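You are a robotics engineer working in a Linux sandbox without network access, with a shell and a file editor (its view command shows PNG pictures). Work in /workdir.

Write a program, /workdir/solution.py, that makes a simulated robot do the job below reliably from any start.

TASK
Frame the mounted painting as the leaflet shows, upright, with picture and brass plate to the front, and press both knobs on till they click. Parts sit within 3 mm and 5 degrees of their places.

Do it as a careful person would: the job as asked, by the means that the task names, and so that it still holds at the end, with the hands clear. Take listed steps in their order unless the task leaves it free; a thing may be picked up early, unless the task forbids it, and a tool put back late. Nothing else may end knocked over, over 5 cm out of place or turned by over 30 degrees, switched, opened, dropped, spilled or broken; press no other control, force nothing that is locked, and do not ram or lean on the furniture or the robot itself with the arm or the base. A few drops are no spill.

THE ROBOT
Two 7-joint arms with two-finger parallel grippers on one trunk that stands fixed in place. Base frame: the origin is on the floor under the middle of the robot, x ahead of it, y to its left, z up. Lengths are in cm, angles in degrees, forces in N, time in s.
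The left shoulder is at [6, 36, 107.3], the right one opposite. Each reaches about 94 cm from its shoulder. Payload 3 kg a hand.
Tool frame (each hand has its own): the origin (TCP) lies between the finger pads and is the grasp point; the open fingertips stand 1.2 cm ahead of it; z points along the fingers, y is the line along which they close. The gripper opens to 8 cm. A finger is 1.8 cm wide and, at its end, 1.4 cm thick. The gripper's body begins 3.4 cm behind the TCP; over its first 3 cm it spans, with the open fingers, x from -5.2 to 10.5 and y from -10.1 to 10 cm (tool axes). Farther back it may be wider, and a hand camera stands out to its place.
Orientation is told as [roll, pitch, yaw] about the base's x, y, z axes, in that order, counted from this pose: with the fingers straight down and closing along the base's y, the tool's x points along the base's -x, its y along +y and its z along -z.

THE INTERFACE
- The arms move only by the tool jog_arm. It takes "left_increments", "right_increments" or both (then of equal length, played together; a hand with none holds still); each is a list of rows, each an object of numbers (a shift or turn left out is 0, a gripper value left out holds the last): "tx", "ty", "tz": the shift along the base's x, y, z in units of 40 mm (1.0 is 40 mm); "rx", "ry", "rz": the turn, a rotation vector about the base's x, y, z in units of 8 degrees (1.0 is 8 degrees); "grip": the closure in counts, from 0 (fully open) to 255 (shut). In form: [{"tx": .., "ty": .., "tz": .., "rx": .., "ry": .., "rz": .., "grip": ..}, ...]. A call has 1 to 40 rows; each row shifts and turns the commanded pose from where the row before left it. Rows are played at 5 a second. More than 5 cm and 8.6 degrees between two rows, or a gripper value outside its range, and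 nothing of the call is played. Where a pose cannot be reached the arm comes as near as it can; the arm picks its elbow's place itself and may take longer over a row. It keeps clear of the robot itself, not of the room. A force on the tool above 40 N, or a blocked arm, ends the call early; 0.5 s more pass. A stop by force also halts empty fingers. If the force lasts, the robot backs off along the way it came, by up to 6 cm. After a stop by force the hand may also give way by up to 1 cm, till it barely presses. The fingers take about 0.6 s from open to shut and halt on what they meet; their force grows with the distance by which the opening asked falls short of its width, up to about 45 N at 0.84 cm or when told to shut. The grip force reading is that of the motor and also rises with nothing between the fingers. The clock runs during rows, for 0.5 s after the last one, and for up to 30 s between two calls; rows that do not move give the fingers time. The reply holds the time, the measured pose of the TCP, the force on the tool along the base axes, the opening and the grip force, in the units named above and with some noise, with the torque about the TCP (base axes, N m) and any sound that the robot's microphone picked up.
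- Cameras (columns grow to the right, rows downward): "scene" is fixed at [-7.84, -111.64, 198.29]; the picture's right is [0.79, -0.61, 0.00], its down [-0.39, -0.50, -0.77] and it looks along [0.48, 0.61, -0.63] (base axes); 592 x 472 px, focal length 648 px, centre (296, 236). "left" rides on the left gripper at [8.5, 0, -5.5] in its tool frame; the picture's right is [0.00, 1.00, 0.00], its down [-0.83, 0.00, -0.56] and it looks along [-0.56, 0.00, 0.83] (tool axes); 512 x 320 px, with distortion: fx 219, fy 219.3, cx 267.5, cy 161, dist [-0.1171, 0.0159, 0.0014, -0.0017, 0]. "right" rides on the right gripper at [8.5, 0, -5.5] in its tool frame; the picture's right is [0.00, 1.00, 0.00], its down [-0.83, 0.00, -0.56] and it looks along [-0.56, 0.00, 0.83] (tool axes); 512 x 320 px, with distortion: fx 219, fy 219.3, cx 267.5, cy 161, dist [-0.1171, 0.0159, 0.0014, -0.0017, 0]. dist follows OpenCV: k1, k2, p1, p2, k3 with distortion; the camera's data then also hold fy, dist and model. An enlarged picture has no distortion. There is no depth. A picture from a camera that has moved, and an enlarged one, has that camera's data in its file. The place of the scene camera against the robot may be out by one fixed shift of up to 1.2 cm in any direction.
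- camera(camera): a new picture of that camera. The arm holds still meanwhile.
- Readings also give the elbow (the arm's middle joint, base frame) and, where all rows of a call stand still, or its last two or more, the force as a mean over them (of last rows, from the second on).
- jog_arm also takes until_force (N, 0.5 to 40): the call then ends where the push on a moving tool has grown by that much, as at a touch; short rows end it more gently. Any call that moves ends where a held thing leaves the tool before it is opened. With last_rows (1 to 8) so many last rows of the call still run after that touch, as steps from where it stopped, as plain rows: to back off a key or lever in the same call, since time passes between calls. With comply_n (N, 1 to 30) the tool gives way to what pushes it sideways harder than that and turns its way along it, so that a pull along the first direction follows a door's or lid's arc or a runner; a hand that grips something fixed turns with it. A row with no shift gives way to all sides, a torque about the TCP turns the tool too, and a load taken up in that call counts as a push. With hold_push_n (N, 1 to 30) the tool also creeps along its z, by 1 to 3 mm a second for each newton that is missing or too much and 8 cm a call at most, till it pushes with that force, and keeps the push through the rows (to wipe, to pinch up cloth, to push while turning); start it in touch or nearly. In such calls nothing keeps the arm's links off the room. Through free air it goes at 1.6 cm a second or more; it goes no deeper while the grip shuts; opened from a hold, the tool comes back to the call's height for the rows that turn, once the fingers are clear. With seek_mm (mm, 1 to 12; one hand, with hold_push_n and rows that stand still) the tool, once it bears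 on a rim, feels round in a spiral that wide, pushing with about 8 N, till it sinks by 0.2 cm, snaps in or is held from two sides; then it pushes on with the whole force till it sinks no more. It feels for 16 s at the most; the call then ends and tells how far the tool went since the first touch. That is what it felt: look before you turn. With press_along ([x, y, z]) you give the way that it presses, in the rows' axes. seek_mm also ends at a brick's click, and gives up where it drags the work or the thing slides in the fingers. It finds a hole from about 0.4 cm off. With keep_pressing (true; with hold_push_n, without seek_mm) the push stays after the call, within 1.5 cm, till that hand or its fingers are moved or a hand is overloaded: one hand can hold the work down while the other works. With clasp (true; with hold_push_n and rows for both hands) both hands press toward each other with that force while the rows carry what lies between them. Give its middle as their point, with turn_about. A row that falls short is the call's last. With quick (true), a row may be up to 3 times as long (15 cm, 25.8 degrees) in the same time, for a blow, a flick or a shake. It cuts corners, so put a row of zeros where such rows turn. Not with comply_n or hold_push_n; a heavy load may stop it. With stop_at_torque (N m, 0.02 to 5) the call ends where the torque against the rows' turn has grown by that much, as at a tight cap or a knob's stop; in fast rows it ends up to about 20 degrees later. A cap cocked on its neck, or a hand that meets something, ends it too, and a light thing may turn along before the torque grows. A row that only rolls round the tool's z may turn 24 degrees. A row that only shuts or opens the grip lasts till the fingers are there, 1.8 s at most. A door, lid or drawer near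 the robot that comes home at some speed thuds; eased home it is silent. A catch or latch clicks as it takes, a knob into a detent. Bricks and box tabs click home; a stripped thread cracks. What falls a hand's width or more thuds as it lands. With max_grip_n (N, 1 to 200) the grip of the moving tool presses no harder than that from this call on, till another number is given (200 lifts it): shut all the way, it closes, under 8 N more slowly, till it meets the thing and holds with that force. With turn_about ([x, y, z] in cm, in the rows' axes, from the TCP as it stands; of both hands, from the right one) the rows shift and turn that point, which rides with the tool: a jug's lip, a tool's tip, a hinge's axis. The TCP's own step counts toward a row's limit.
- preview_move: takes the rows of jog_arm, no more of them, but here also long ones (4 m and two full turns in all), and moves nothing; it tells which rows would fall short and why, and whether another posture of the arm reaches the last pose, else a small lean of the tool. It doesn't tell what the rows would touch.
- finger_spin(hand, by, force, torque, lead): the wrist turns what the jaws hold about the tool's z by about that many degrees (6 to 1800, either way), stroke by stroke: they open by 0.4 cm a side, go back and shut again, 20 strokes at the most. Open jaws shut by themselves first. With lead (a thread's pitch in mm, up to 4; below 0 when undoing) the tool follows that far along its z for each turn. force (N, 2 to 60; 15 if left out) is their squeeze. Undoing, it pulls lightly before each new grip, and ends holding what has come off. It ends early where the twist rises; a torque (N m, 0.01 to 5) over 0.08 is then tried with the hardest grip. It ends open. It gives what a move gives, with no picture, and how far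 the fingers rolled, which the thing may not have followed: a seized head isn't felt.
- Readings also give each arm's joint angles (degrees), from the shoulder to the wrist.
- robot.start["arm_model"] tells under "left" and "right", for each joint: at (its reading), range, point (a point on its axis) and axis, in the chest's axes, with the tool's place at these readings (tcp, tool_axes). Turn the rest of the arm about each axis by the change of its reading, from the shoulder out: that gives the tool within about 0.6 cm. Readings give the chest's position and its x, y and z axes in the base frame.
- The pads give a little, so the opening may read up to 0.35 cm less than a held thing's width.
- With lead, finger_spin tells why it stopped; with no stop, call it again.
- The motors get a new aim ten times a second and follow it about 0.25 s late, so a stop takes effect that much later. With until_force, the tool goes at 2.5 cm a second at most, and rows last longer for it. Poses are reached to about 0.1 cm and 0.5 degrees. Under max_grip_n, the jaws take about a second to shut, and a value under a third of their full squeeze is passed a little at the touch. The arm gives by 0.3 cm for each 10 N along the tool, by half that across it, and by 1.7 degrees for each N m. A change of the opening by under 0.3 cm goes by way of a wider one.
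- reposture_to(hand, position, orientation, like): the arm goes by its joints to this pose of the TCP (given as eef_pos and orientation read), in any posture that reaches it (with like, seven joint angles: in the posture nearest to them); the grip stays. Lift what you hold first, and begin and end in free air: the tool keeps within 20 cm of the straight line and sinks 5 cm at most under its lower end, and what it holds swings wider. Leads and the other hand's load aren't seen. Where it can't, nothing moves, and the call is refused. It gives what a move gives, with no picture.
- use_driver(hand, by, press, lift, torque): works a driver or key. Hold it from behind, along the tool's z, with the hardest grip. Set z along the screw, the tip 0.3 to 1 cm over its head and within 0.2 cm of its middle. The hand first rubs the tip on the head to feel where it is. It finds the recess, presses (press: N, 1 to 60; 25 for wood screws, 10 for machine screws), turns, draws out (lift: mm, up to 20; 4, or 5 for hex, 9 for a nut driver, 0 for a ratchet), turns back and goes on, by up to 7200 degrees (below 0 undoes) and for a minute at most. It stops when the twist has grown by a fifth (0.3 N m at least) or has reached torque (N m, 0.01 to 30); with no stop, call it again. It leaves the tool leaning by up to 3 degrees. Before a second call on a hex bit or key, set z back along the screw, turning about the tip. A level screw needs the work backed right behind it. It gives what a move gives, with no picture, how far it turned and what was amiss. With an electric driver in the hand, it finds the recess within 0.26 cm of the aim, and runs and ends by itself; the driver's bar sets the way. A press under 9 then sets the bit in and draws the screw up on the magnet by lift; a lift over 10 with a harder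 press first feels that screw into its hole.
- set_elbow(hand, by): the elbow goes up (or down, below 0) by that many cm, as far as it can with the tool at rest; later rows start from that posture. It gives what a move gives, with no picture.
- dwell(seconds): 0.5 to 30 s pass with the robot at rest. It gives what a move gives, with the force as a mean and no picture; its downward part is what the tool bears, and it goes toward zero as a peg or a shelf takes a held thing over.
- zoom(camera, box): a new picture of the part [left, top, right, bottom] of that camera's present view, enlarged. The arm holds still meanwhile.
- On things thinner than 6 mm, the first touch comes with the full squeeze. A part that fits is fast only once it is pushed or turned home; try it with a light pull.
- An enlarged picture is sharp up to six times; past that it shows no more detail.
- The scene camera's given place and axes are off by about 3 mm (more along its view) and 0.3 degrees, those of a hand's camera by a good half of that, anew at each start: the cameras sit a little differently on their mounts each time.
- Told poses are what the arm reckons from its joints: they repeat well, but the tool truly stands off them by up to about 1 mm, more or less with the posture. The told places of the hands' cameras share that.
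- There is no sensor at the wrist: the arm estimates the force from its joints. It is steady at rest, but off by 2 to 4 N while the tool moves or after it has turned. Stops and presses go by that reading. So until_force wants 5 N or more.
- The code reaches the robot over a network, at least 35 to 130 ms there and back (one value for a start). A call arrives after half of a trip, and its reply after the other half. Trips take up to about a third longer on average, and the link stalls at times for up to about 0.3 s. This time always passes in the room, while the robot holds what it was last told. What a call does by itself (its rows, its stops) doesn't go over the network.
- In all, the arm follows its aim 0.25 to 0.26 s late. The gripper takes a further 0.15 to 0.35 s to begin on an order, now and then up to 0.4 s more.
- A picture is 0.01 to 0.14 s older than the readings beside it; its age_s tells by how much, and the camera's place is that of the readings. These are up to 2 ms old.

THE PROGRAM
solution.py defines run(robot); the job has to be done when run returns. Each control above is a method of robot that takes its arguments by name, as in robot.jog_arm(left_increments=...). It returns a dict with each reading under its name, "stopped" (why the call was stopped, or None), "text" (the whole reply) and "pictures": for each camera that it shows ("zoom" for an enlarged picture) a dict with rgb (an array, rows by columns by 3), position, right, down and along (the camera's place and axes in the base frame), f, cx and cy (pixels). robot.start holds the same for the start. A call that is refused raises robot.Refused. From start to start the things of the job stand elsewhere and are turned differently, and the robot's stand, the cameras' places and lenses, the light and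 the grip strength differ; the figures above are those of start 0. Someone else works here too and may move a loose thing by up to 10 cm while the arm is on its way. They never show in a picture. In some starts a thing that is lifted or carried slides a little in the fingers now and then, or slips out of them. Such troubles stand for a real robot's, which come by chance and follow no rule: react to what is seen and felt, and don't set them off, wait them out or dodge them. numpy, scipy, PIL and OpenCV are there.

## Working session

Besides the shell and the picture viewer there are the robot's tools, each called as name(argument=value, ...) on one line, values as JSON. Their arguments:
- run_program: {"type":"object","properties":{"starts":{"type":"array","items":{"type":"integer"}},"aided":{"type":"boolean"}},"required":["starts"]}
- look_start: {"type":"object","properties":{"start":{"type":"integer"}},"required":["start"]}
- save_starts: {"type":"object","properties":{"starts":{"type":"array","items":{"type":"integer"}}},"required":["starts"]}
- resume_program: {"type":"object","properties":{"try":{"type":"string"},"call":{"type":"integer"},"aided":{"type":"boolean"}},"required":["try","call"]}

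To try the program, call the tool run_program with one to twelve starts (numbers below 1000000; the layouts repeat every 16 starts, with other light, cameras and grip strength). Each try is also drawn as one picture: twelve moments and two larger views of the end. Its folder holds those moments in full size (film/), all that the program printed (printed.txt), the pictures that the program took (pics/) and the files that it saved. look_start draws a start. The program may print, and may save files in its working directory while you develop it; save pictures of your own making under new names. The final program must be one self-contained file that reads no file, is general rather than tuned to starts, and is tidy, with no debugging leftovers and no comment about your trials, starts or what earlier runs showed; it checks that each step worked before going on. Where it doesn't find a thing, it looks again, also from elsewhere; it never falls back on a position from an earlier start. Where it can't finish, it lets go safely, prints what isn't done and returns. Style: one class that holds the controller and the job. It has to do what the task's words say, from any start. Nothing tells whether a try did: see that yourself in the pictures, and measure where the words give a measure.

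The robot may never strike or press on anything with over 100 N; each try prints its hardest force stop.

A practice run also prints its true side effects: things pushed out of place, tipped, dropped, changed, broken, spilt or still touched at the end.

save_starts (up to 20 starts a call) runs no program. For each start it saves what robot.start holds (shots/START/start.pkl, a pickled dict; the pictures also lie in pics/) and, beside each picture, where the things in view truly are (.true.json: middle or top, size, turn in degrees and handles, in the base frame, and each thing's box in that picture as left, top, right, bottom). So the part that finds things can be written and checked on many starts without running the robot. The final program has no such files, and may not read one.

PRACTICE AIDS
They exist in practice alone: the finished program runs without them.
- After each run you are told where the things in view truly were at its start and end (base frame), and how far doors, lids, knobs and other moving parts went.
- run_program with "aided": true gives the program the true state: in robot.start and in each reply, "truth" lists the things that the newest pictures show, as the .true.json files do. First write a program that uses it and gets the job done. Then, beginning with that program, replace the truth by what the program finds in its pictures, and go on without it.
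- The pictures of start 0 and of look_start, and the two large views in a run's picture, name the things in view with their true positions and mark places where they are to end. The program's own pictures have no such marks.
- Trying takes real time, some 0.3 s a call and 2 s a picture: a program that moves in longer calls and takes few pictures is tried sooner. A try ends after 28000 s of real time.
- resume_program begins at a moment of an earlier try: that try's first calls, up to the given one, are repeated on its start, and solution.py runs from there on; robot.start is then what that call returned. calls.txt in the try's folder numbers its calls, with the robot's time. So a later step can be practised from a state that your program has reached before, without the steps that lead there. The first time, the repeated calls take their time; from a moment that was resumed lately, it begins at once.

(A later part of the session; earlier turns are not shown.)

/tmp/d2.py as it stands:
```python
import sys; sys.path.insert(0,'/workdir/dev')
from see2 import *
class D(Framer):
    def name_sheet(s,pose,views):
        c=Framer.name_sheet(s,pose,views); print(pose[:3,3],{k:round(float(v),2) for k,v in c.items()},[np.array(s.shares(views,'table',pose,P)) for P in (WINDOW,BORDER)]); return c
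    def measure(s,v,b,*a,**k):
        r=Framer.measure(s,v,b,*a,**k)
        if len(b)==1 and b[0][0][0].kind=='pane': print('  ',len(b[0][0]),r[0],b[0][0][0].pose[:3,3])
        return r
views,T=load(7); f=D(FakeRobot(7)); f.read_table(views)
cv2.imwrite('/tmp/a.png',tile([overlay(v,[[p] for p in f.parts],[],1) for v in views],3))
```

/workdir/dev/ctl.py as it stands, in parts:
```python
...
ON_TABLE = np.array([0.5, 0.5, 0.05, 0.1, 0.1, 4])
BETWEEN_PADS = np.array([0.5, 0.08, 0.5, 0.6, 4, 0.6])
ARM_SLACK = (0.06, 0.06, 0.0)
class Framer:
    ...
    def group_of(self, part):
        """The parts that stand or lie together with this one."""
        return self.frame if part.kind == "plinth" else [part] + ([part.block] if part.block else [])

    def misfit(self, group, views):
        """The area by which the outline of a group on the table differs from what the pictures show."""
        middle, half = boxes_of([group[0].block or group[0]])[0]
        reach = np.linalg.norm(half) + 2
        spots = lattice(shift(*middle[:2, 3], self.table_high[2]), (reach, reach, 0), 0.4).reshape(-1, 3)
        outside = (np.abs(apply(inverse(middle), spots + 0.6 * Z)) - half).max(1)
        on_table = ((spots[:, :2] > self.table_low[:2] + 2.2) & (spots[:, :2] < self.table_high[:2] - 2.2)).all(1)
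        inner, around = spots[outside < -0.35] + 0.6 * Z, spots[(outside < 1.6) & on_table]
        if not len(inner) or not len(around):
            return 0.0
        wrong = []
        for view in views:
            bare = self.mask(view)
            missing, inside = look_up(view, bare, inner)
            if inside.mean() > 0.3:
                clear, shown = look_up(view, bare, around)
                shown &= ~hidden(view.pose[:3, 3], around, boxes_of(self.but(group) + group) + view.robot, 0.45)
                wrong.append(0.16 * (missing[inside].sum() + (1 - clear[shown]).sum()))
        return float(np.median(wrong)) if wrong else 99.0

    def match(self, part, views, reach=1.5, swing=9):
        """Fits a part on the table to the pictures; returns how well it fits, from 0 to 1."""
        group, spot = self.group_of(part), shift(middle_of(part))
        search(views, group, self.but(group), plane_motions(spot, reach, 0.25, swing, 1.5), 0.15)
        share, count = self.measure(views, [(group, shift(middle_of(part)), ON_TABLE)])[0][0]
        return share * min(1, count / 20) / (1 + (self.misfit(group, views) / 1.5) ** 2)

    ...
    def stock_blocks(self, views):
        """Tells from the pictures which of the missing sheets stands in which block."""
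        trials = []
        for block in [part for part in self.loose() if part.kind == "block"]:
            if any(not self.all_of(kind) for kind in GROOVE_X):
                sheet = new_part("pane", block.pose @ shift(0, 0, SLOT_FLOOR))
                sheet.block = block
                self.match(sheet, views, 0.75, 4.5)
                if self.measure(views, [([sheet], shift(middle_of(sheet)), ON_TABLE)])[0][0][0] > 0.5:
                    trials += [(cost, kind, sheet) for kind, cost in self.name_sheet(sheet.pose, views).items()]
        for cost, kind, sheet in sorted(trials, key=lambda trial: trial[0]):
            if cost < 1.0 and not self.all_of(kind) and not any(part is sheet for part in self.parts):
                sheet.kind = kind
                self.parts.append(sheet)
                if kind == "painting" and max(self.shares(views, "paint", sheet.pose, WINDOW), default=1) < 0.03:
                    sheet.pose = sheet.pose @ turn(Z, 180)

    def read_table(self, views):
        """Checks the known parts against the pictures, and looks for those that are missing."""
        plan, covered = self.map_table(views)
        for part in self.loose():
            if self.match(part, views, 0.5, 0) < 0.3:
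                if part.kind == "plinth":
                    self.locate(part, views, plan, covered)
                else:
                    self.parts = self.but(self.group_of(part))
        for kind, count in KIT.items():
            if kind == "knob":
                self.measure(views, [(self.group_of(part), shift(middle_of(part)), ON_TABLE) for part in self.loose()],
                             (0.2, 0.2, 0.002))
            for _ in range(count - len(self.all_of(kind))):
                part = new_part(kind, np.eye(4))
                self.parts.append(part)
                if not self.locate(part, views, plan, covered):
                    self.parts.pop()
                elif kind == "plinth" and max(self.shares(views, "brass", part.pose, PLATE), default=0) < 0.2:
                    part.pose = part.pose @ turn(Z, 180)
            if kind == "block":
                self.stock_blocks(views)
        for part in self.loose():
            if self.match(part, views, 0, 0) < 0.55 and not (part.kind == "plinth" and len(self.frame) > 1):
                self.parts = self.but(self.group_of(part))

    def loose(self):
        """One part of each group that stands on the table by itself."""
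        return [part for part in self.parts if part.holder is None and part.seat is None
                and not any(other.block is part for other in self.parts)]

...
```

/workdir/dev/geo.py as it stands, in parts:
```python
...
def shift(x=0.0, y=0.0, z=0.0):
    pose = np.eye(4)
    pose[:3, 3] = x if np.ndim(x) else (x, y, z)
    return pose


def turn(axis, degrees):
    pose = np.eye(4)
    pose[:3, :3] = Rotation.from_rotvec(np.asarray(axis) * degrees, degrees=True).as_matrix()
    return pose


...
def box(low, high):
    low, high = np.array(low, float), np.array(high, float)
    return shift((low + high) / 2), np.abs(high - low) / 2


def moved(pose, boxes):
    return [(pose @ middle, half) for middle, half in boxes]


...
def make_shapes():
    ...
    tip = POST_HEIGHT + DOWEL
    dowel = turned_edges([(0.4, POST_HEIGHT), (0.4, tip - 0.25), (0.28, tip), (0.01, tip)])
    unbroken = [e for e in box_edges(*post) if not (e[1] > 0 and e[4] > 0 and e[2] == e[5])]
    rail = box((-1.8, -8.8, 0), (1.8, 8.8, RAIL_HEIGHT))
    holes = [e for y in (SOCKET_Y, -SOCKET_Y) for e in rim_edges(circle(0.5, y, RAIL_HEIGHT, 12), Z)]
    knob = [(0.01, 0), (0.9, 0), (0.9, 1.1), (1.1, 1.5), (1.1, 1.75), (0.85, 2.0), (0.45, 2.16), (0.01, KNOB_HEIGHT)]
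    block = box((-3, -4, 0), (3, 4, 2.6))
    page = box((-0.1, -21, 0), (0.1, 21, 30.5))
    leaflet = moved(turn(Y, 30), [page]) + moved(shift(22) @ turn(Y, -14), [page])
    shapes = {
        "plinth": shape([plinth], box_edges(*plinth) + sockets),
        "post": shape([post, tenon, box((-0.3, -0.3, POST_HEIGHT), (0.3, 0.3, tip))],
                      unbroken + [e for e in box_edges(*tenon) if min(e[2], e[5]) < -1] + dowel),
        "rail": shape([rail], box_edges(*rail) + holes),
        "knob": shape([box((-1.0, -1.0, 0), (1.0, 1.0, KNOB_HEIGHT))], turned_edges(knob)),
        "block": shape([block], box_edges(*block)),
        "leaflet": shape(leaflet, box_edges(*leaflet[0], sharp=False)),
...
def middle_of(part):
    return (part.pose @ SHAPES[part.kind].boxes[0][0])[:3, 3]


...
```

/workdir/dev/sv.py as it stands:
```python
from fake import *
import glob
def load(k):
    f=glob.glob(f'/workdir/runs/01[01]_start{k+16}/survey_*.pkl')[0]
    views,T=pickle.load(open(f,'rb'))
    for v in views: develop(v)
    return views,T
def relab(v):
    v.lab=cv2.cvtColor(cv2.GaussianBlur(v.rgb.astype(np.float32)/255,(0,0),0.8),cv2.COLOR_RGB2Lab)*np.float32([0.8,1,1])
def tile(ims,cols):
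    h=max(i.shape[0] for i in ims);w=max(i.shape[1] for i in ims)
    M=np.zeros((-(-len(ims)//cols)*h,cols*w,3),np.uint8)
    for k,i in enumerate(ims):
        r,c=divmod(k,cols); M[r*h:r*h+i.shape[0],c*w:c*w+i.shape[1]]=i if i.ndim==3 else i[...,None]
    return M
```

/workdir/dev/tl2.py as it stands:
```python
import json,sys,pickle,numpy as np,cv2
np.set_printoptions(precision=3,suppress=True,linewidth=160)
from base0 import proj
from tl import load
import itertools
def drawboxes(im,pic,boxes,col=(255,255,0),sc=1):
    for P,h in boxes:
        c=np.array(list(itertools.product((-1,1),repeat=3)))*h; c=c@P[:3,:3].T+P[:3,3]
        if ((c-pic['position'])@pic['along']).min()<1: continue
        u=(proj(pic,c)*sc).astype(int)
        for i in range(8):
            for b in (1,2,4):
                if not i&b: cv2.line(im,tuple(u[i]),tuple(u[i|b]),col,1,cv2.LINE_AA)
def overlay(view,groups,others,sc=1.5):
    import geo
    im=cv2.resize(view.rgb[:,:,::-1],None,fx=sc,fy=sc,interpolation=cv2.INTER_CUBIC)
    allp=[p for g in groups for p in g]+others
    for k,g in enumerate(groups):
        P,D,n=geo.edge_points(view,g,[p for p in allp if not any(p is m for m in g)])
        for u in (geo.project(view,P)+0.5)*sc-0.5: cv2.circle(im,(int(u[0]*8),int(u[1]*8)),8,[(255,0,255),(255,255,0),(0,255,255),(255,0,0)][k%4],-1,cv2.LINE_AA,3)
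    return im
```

```bash
cd /workdir/dev; sed -i 's/^ON_TABLE = .*/ON_TABLE = np.array([0.5, 0.5, 0, 0, 0, 4])/' ctl.py;  export OMP_NUM_THREADS=1 OPENBLAS_NUM_THREADS=1; (python3 see2.py 0 1 2 3 4 5 6 7 > /tmp/f1.txt &  sleep 1; python3 see2.py 8 9 10 11 12 13 14 15 > /tmp/f2.txt; wait); cat /tmp/f1.txt /tmp/f2.txt | cut -c1-170; sed -i 's/load(7); f=D(FakeRobot(7))/load(4); f=D(FakeRobot(4))/' /tmp/d2.py; python3 /tmp/d2.py
```

```text
0 15 20s leaf 0.92 plin 0.99 pane 0.97 moun 0.83 boar 0.96 pain 0.92 rail 0.99 post 0.96 post 0.98 knob 0.97 knob 0.95 | leaf (array([ 98., -18.]), -8)
1 15 20s leaf 0.95 plin 0.98 pane 0.90 moun 0.94 boar 0.95 pain 0.99 rail 1.00 post 1.00 post 0.99 knob 1.00 knob 0.95 | leaf (array([101.,  -8.]), -6)
2 15 21s leaf 0.91 plin 1.00 pane 0.95 moun 0.85 boar 0.95 pain 0.91 rail 1.00 post 1.00 post 0.96 knob 0.97 knob 0.97 | leaf (array([ 97., -14.]), -10)
3 15 21s leaf 0.93 plin 0.99 pane 0.85 moun 0.86 boar 0.97 pain 0.91 rail 0.99 post 1.00 post 0.98 knob 0.98 knob 0.98 | leaf (array([ 95., -18.]), 4)
4 13 20s leaf 0.92 plin 0.98 boar 0.95 moun 0.77 ![-0.5  0.2 -0.   2.5] pane 0.94 rail 1.00 post 0.97 post 0.99 knob 0.97 knob 0.95 | leaf (array([ 96., -26.]), 11)
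5 15 20s leaf 0.97 plin 0.99 boar 0.97 pane 0.93 moun 0.92 pain 0.94 rail 0.97 post 0.99 post 0.99 knob 0.98 knob 0.93 | leaf (array([99., -4.]), -12)
6 15 20s leaf 0.96 plin 0.99 pane 0.93 boar 0.79 moun 0.81 ![-0.1 -0.5 -0.   0.4] pain 0.99 rail 0.97 post 1.00 post 0.99 knob 0.97 knob 0.97 | leaf (array([98., -5.]), -
7 15 21s leaf 0.94 plin 0.99 pane 0.96 moun 0.86 boar 0.90 pain 0.97 rail 0.96 post 0.99 post 0.98 knob 0.98 knob 0.97 | leaf (array([100., -11.]), 2)
8 15 20s leaf 0.80 plin 0.99 moun 0.90 ![ 0.4 -0.1  0.   1.6] pane 0.92 boar 0.97 pain 0.98 rail 0.99 post 1.00 post 0.99 knob 0.97 knob 0.97 | leaf (array([ 94., -26.]),
9 15 20s leaf 0.96 plin 1.00 pane 0.90 moun 0.91 ![-0.4  0.2 -0.   0.3] boar 0.86 pain 0.88 rail 0.97 post 0.99 post 0.96 knob 0.95 knob 0.91 | leaf (array([98., -8.]), 4
10 15 20s leaf 0.96 plin 0.99 moun 0.90 pane 0.89 boar 0.94 pain 0.92 rail 0.96 post 0.99 post 0.94 knob 0.97 knob 0.96 | leaf (array([ 96., -25.]), -5)
11 15 21s leaf 0.95 plin 0.98 pane 0.92 moun 0.90 boar 0.95 pain 0.87 rail 0.99 post 0.98 post 1.00 knob 0.97 knob 0.95 | leaf (array([ 98., -16.]), 11)
12 15 20s leaf 0.97 plin 0.98 pane 0.85 boar 0.98 moun 0.89 pain 0.98 rail 0.99 post 0.99 post 1.00 knob 0.97 knob 0.93 | leaf (array([ 97., -20.]), -15)
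13 15 20s leaf 0.91 plin 0.99 moun 0.81 boar 0.89 pane 0.97 pain 0.94 rail 0.99 post 0.97 post 0.99 knob 0.99 knob 0.96 | leaf (array([ 98., -17.]), -8)
14 15 20s leaf 0.95 plin 0.98 pane 0.96 boar 0.98 moun 0.90 pain 0.98 rail 0.98 post 0.99 post 0.99 knob 0.96 knob 0.95 | leaf (array([101.,  -8.]), 8)
15 15 20s leaf 0.91 plin 0.99 pane 0.97 moun 0.87 boar 0.94 pain 0.86 rail 1.00 post 0.99 post 0.99 knob 0.99 knob 0.97 | leaf (array([ 97., -21.]), -3)
   2 [(np.float64(0.6909090909090909), 275)] [ 77.77  -42.937  75.6  ]
   1 [(np.float64(0.6992481203007519), 133)] [ 77.755 -42.974  75.6  ]
[ 77.755 -42.974  75.6  ] {'board': 2.51, 'painting': 1.51, 'mount': 0.97, 'pane': 0.49} [array([0.533, 0.553]), array([0.568, 0.415])]
   2 [(np.float64(0.7360248447204969), 322)] [71.522  9.374 75.6  ]
   1 [(np.float64(0.7602739726027398), 146)] [71.284  9.361 75.6  ]
[71.284  9.361 75.6  ] {'board': 2.1, 'painting': 1.16, 'mount': 0.13, 'pane': 0.87} [array([0.669, 0.808]), array([0., 0.])]
   2 [(np.float64(0.6136363636363636), 308)] [88.747  6.248 75.6  ]
   1 [(np.float64(0.7553956834532374), 139)] [88.774  6.214 75.6  ]
[88.774  6.214 75.6  ] {'board': 0.0, 'painting': 1.0, 'mount': 1.0, 'pane': 2.0} [array([0., 0., 0., 0.]), array([0., 0., 0., 0.])]
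   2 [(np.float64(0.3287671232876712), 73)] [105.019  -5.955  75.6  ]
   1 [(np.float64(0.4444444444444444), 27)] [104.089  -6.042  75.6  ]
   2 [(np.float64(0.9420289855072463), 276)] [ 77.833 -42.769  75.6  ]
```

```bash
cd /workdir/dev; python3 - <<'E'
s=open('geo.py').read()
s=s.replace("leaflet = moved(turn(Y, 30), [page]) + moved(shift(22) @ turn(Y, -14), [page])","leaflet = moved(turn(Y, 30), [page, box((0.3, -21, 0), (24, 21, 30))])")
open('geo.py','w').write(s)
s=open('ctl.py').read()
s=s.replace("[(group, shift(middle_of(part)), ON_TABLE)]","[self.body(part)]")
s=s.replace("[(self.group_of(part), shift(middle_of(part)), ON_TABLE) for part in self.loose()],\n                             (0.2","[self.body(part) for part in self.loose()], (0.2")
s=s.replace("[([sheet], shift(middle_of(sheet)), ON_TABLE)]","[([sheet], sheet.pose, IN_SLOT)]")
s=s.replace('''    def misfit(self''','''    def body(self, part):
        """A part on the table as a body for fitting."""
        if part.block:
            return self.group_of(part), part.pose, IN_SLOT
        return self.group_of(part), shift(middle_of(part)), ON_TABLE

    def misfit(self''')
s=s.replace("BETWEEN_PADS =","IN_SLOT = np.array([0.5, 0.5, 0, 0, 1, 4])\nBETWEEN_PADS =")
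open('ctl.py','w').write(s)
E
export OMP_NUM_THREADS=1 OPENBLAS_NUM_THREADS=1; (python3 see2.py 0 1 2 3 4 5 6 7 > /tmp/f1.txt &  sleep 1; python3 see2.py 8 9 10 11 12 13 14 15 > /tmp/f2.txt; wait); cat /tmp/f1.txt /tmp/f2.txt | cut -c1-150
```

```text
0 15 20s leaf 0.93 plin 0.99 pane 0.98 moun 0.99 boar 0.97 pain 0.98 rail 0.99 post 0.96 post 0.98 knob 0.97 knob 0.96 | leaf (array([ 98., -18.]), -8
1 15 20s leaf 0.95 plin 0.98 pane 0.97 moun 0.99 boar 1.00 pain 0.97 rail 1.00 post 1.00 post 0.99 knob 0.98 knob 0.94 | leaf (array([101.,  -8.]), -6
2 15 21s leaf 0.91 plin 1.00 pane 0.97 moun 0.99 boar 0.96 pain 0.97 rail 1.00 post 1.00 post 0.96 knob 0.98 knob 0.97 | leaf (array([ 97., -14.]), -1
3 15 21s leaf 0.94 plin 0.99 pane 0.95 boar 0.99 moun 1.00 pain 0.98 rail 0.99 post 1.00 post 0.99 knob 0.97 knob 0.96 | leaf (array([ 95., -18.]), 3)
4 15 21s leaf 0.91 plin 0.99 boar 0.97 moun 0.87 ![-0.4  0.1 -0.   3.5] pain 0.94 pane 0.95 rail 1.00 post 0.97 post 0.99 knob 0.96 knob 0.95 | leaf (
5 15 19s leaf 0.97 plin 0.99 pane 0.98 boar 0.97 moun 0.99 pain 0.98 rail 0.97 post 0.99 post 0.99 knob 0.98 knob 0.92 | leaf (array([99., -4.]), -12)
6 15 19s leaf 0.95 plin 0.99 pane 0.98 boar 0.97 moun 0.89 ![-0.1 -0.4 -0.   1.2] pain 1.00 rail 0.97 post 1.00 post 0.99 knob 0.98 knob 0.98 | leaf (
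7 15 20s leaf 0.96 plin 0.99 pane 0.97 moun 0.96 boar 0.96 pain 0.99 rail 0.96 post 0.99 post 0.99 knob 0.99 knob 0.97 | leaf (array([100., -11.]), 3)
8 15 21s leaf 0.81 plin 0.99 pane 0.98 boar 0.98 moun 0.98 pain 0.98 rail 0.99 post 1.00 post 0.99 knob 0.99 knob 0.97 | leaf (array([ 94., -26.]), -1
9 15 20s leaf 0.96 plin 1.00 pane 0.96 moun 0.94 boar 0.94 pain 0.96 rail 0.97 post 0.99 post 0.96 knob 0.94 knob 0.93 | leaf (array([98., -8.]), 4)
10 15 20s leaf 0.96 plin 1.00 moun 0.97 pane 0.99 boar 0.96 pain 0.98 rail 0.96 post 0.99 post 0.94 knob 0.96 knob 0.94 | leaf (array([ 96., -25.]), -
11 15 20s leaf 0.95 plin 0.98 pane 0.99 moun 0.96 boar 0.94 pain 0.97 rail 0.99 post 0.98 post 1.00 knob 0.96 knob 0.94 | leaf (array([ 98., -16.]), 1
12 15 21s leaf 0.98 plin 0.98 pane 0.97 boar 0.99 moun 0.96 pain 0.99 rail 0.99 post 0.99 post 0.99 knob 0.97 knob 0.93 | leaf (array([ 97., -20.]), -
13 15 20s leaf 0.89 plin 0.98 moun 0.94 boar 0.95 pane 0.97 pain 0.94 rail 0.99 post 0.98 post 0.99 knob 0.98 knob 0.96 | leaf (array([ 98., -17.]), -
14 15 20s leaf 0.95 plin 0.99 pane 0.96 moun 0.97 boar 0.99 pain 0.99 rail 0.98 post 0.99 post 1.00 knob 0.95 knob 0.94 | leaf (array([101.,  -8.]), 8
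15 15 20s leaf 0.90 plin 0.99 pane 0.96 moun 0.97 boar 0.99 pain 1.00 rail 1.00 post 0.98 post 0.99 knob 0.99 knob 0.96 | leaf (array([ 97., -21.]), -
```

```bash
cd /workdir/dev
export OMP_NUM_THREADS=1 OPENBLAS_NUM_THREADS=1; (python3 fake.py 0 1 2 3 4 5 6 7 > /tmp/f1.txt &  python3 fake.py 8 9 10 11 12 13 14 15 > /tmp/f2.txt; wait); cat /tmp/f1.txt /tmp/f2.txt
```

```text
0 FAIL no hand can get at the board ['install', 'fetch', 'pick'] 13 s
1 OK 352 calls 78 pics 22 s
2 FAIL no hand can get at the post ['install', 'fetch', 'pick'] 6 s
3 FAIL no hand can get at the post ['install', 'fetch', 'pick'] 9 s
4 OK 344 calls 76 pics 24 s
5 FAIL no hand can get at the board ['install', 'fetch', 'pick'] 9 s
6 FAIL no hand can get at the painting ['install', 'fetch', 'pick'] 12 s
7 FAIL no hand can get at the board ['install', 'fetch', 'pick'] 9 s
8 OK 347 calls 76 pics 25 s
9 FAIL no hand can get at the knob ['install', 'fetch', 'pick'] 17 s
10 FAIL no hand can get at the board ['install', 'fetch', 'pick'] 10 s
11 FAIL no hand can get at the board ['install', 'fetch', 'pick'] 11 s
12 FAIL no hand can get at the board ['install', 'fetch', 'pick'] 10 s
13 OK 328 calls 74 pics 16 s
14 FAIL no hand can get at the painting ['install', 'fetch', 'pick'] 10 s
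15 OK 338 calls 76 pics 17 s
```

```bash
cd /workdir/dev; wc -l *.py; cat build.sh
```

```text
    62 base0.py
   904 ctl.py
    65 dbg.py
    37 e1.py
    32 e2.py
    15 e3.py
    27 e4.py
     4 e_survey.py
    72 fake.py
   565 geo.py
     9 ov.py
    18 see1.py
    20 see2.py
    15 sv.py
    13 tl.py
    21 tl2.py
  1879 total
cd /workdir/dev; cat geo.py ctl.py $1 $2 > ../solution.py; python3 -m py_compile ../solution.py
```

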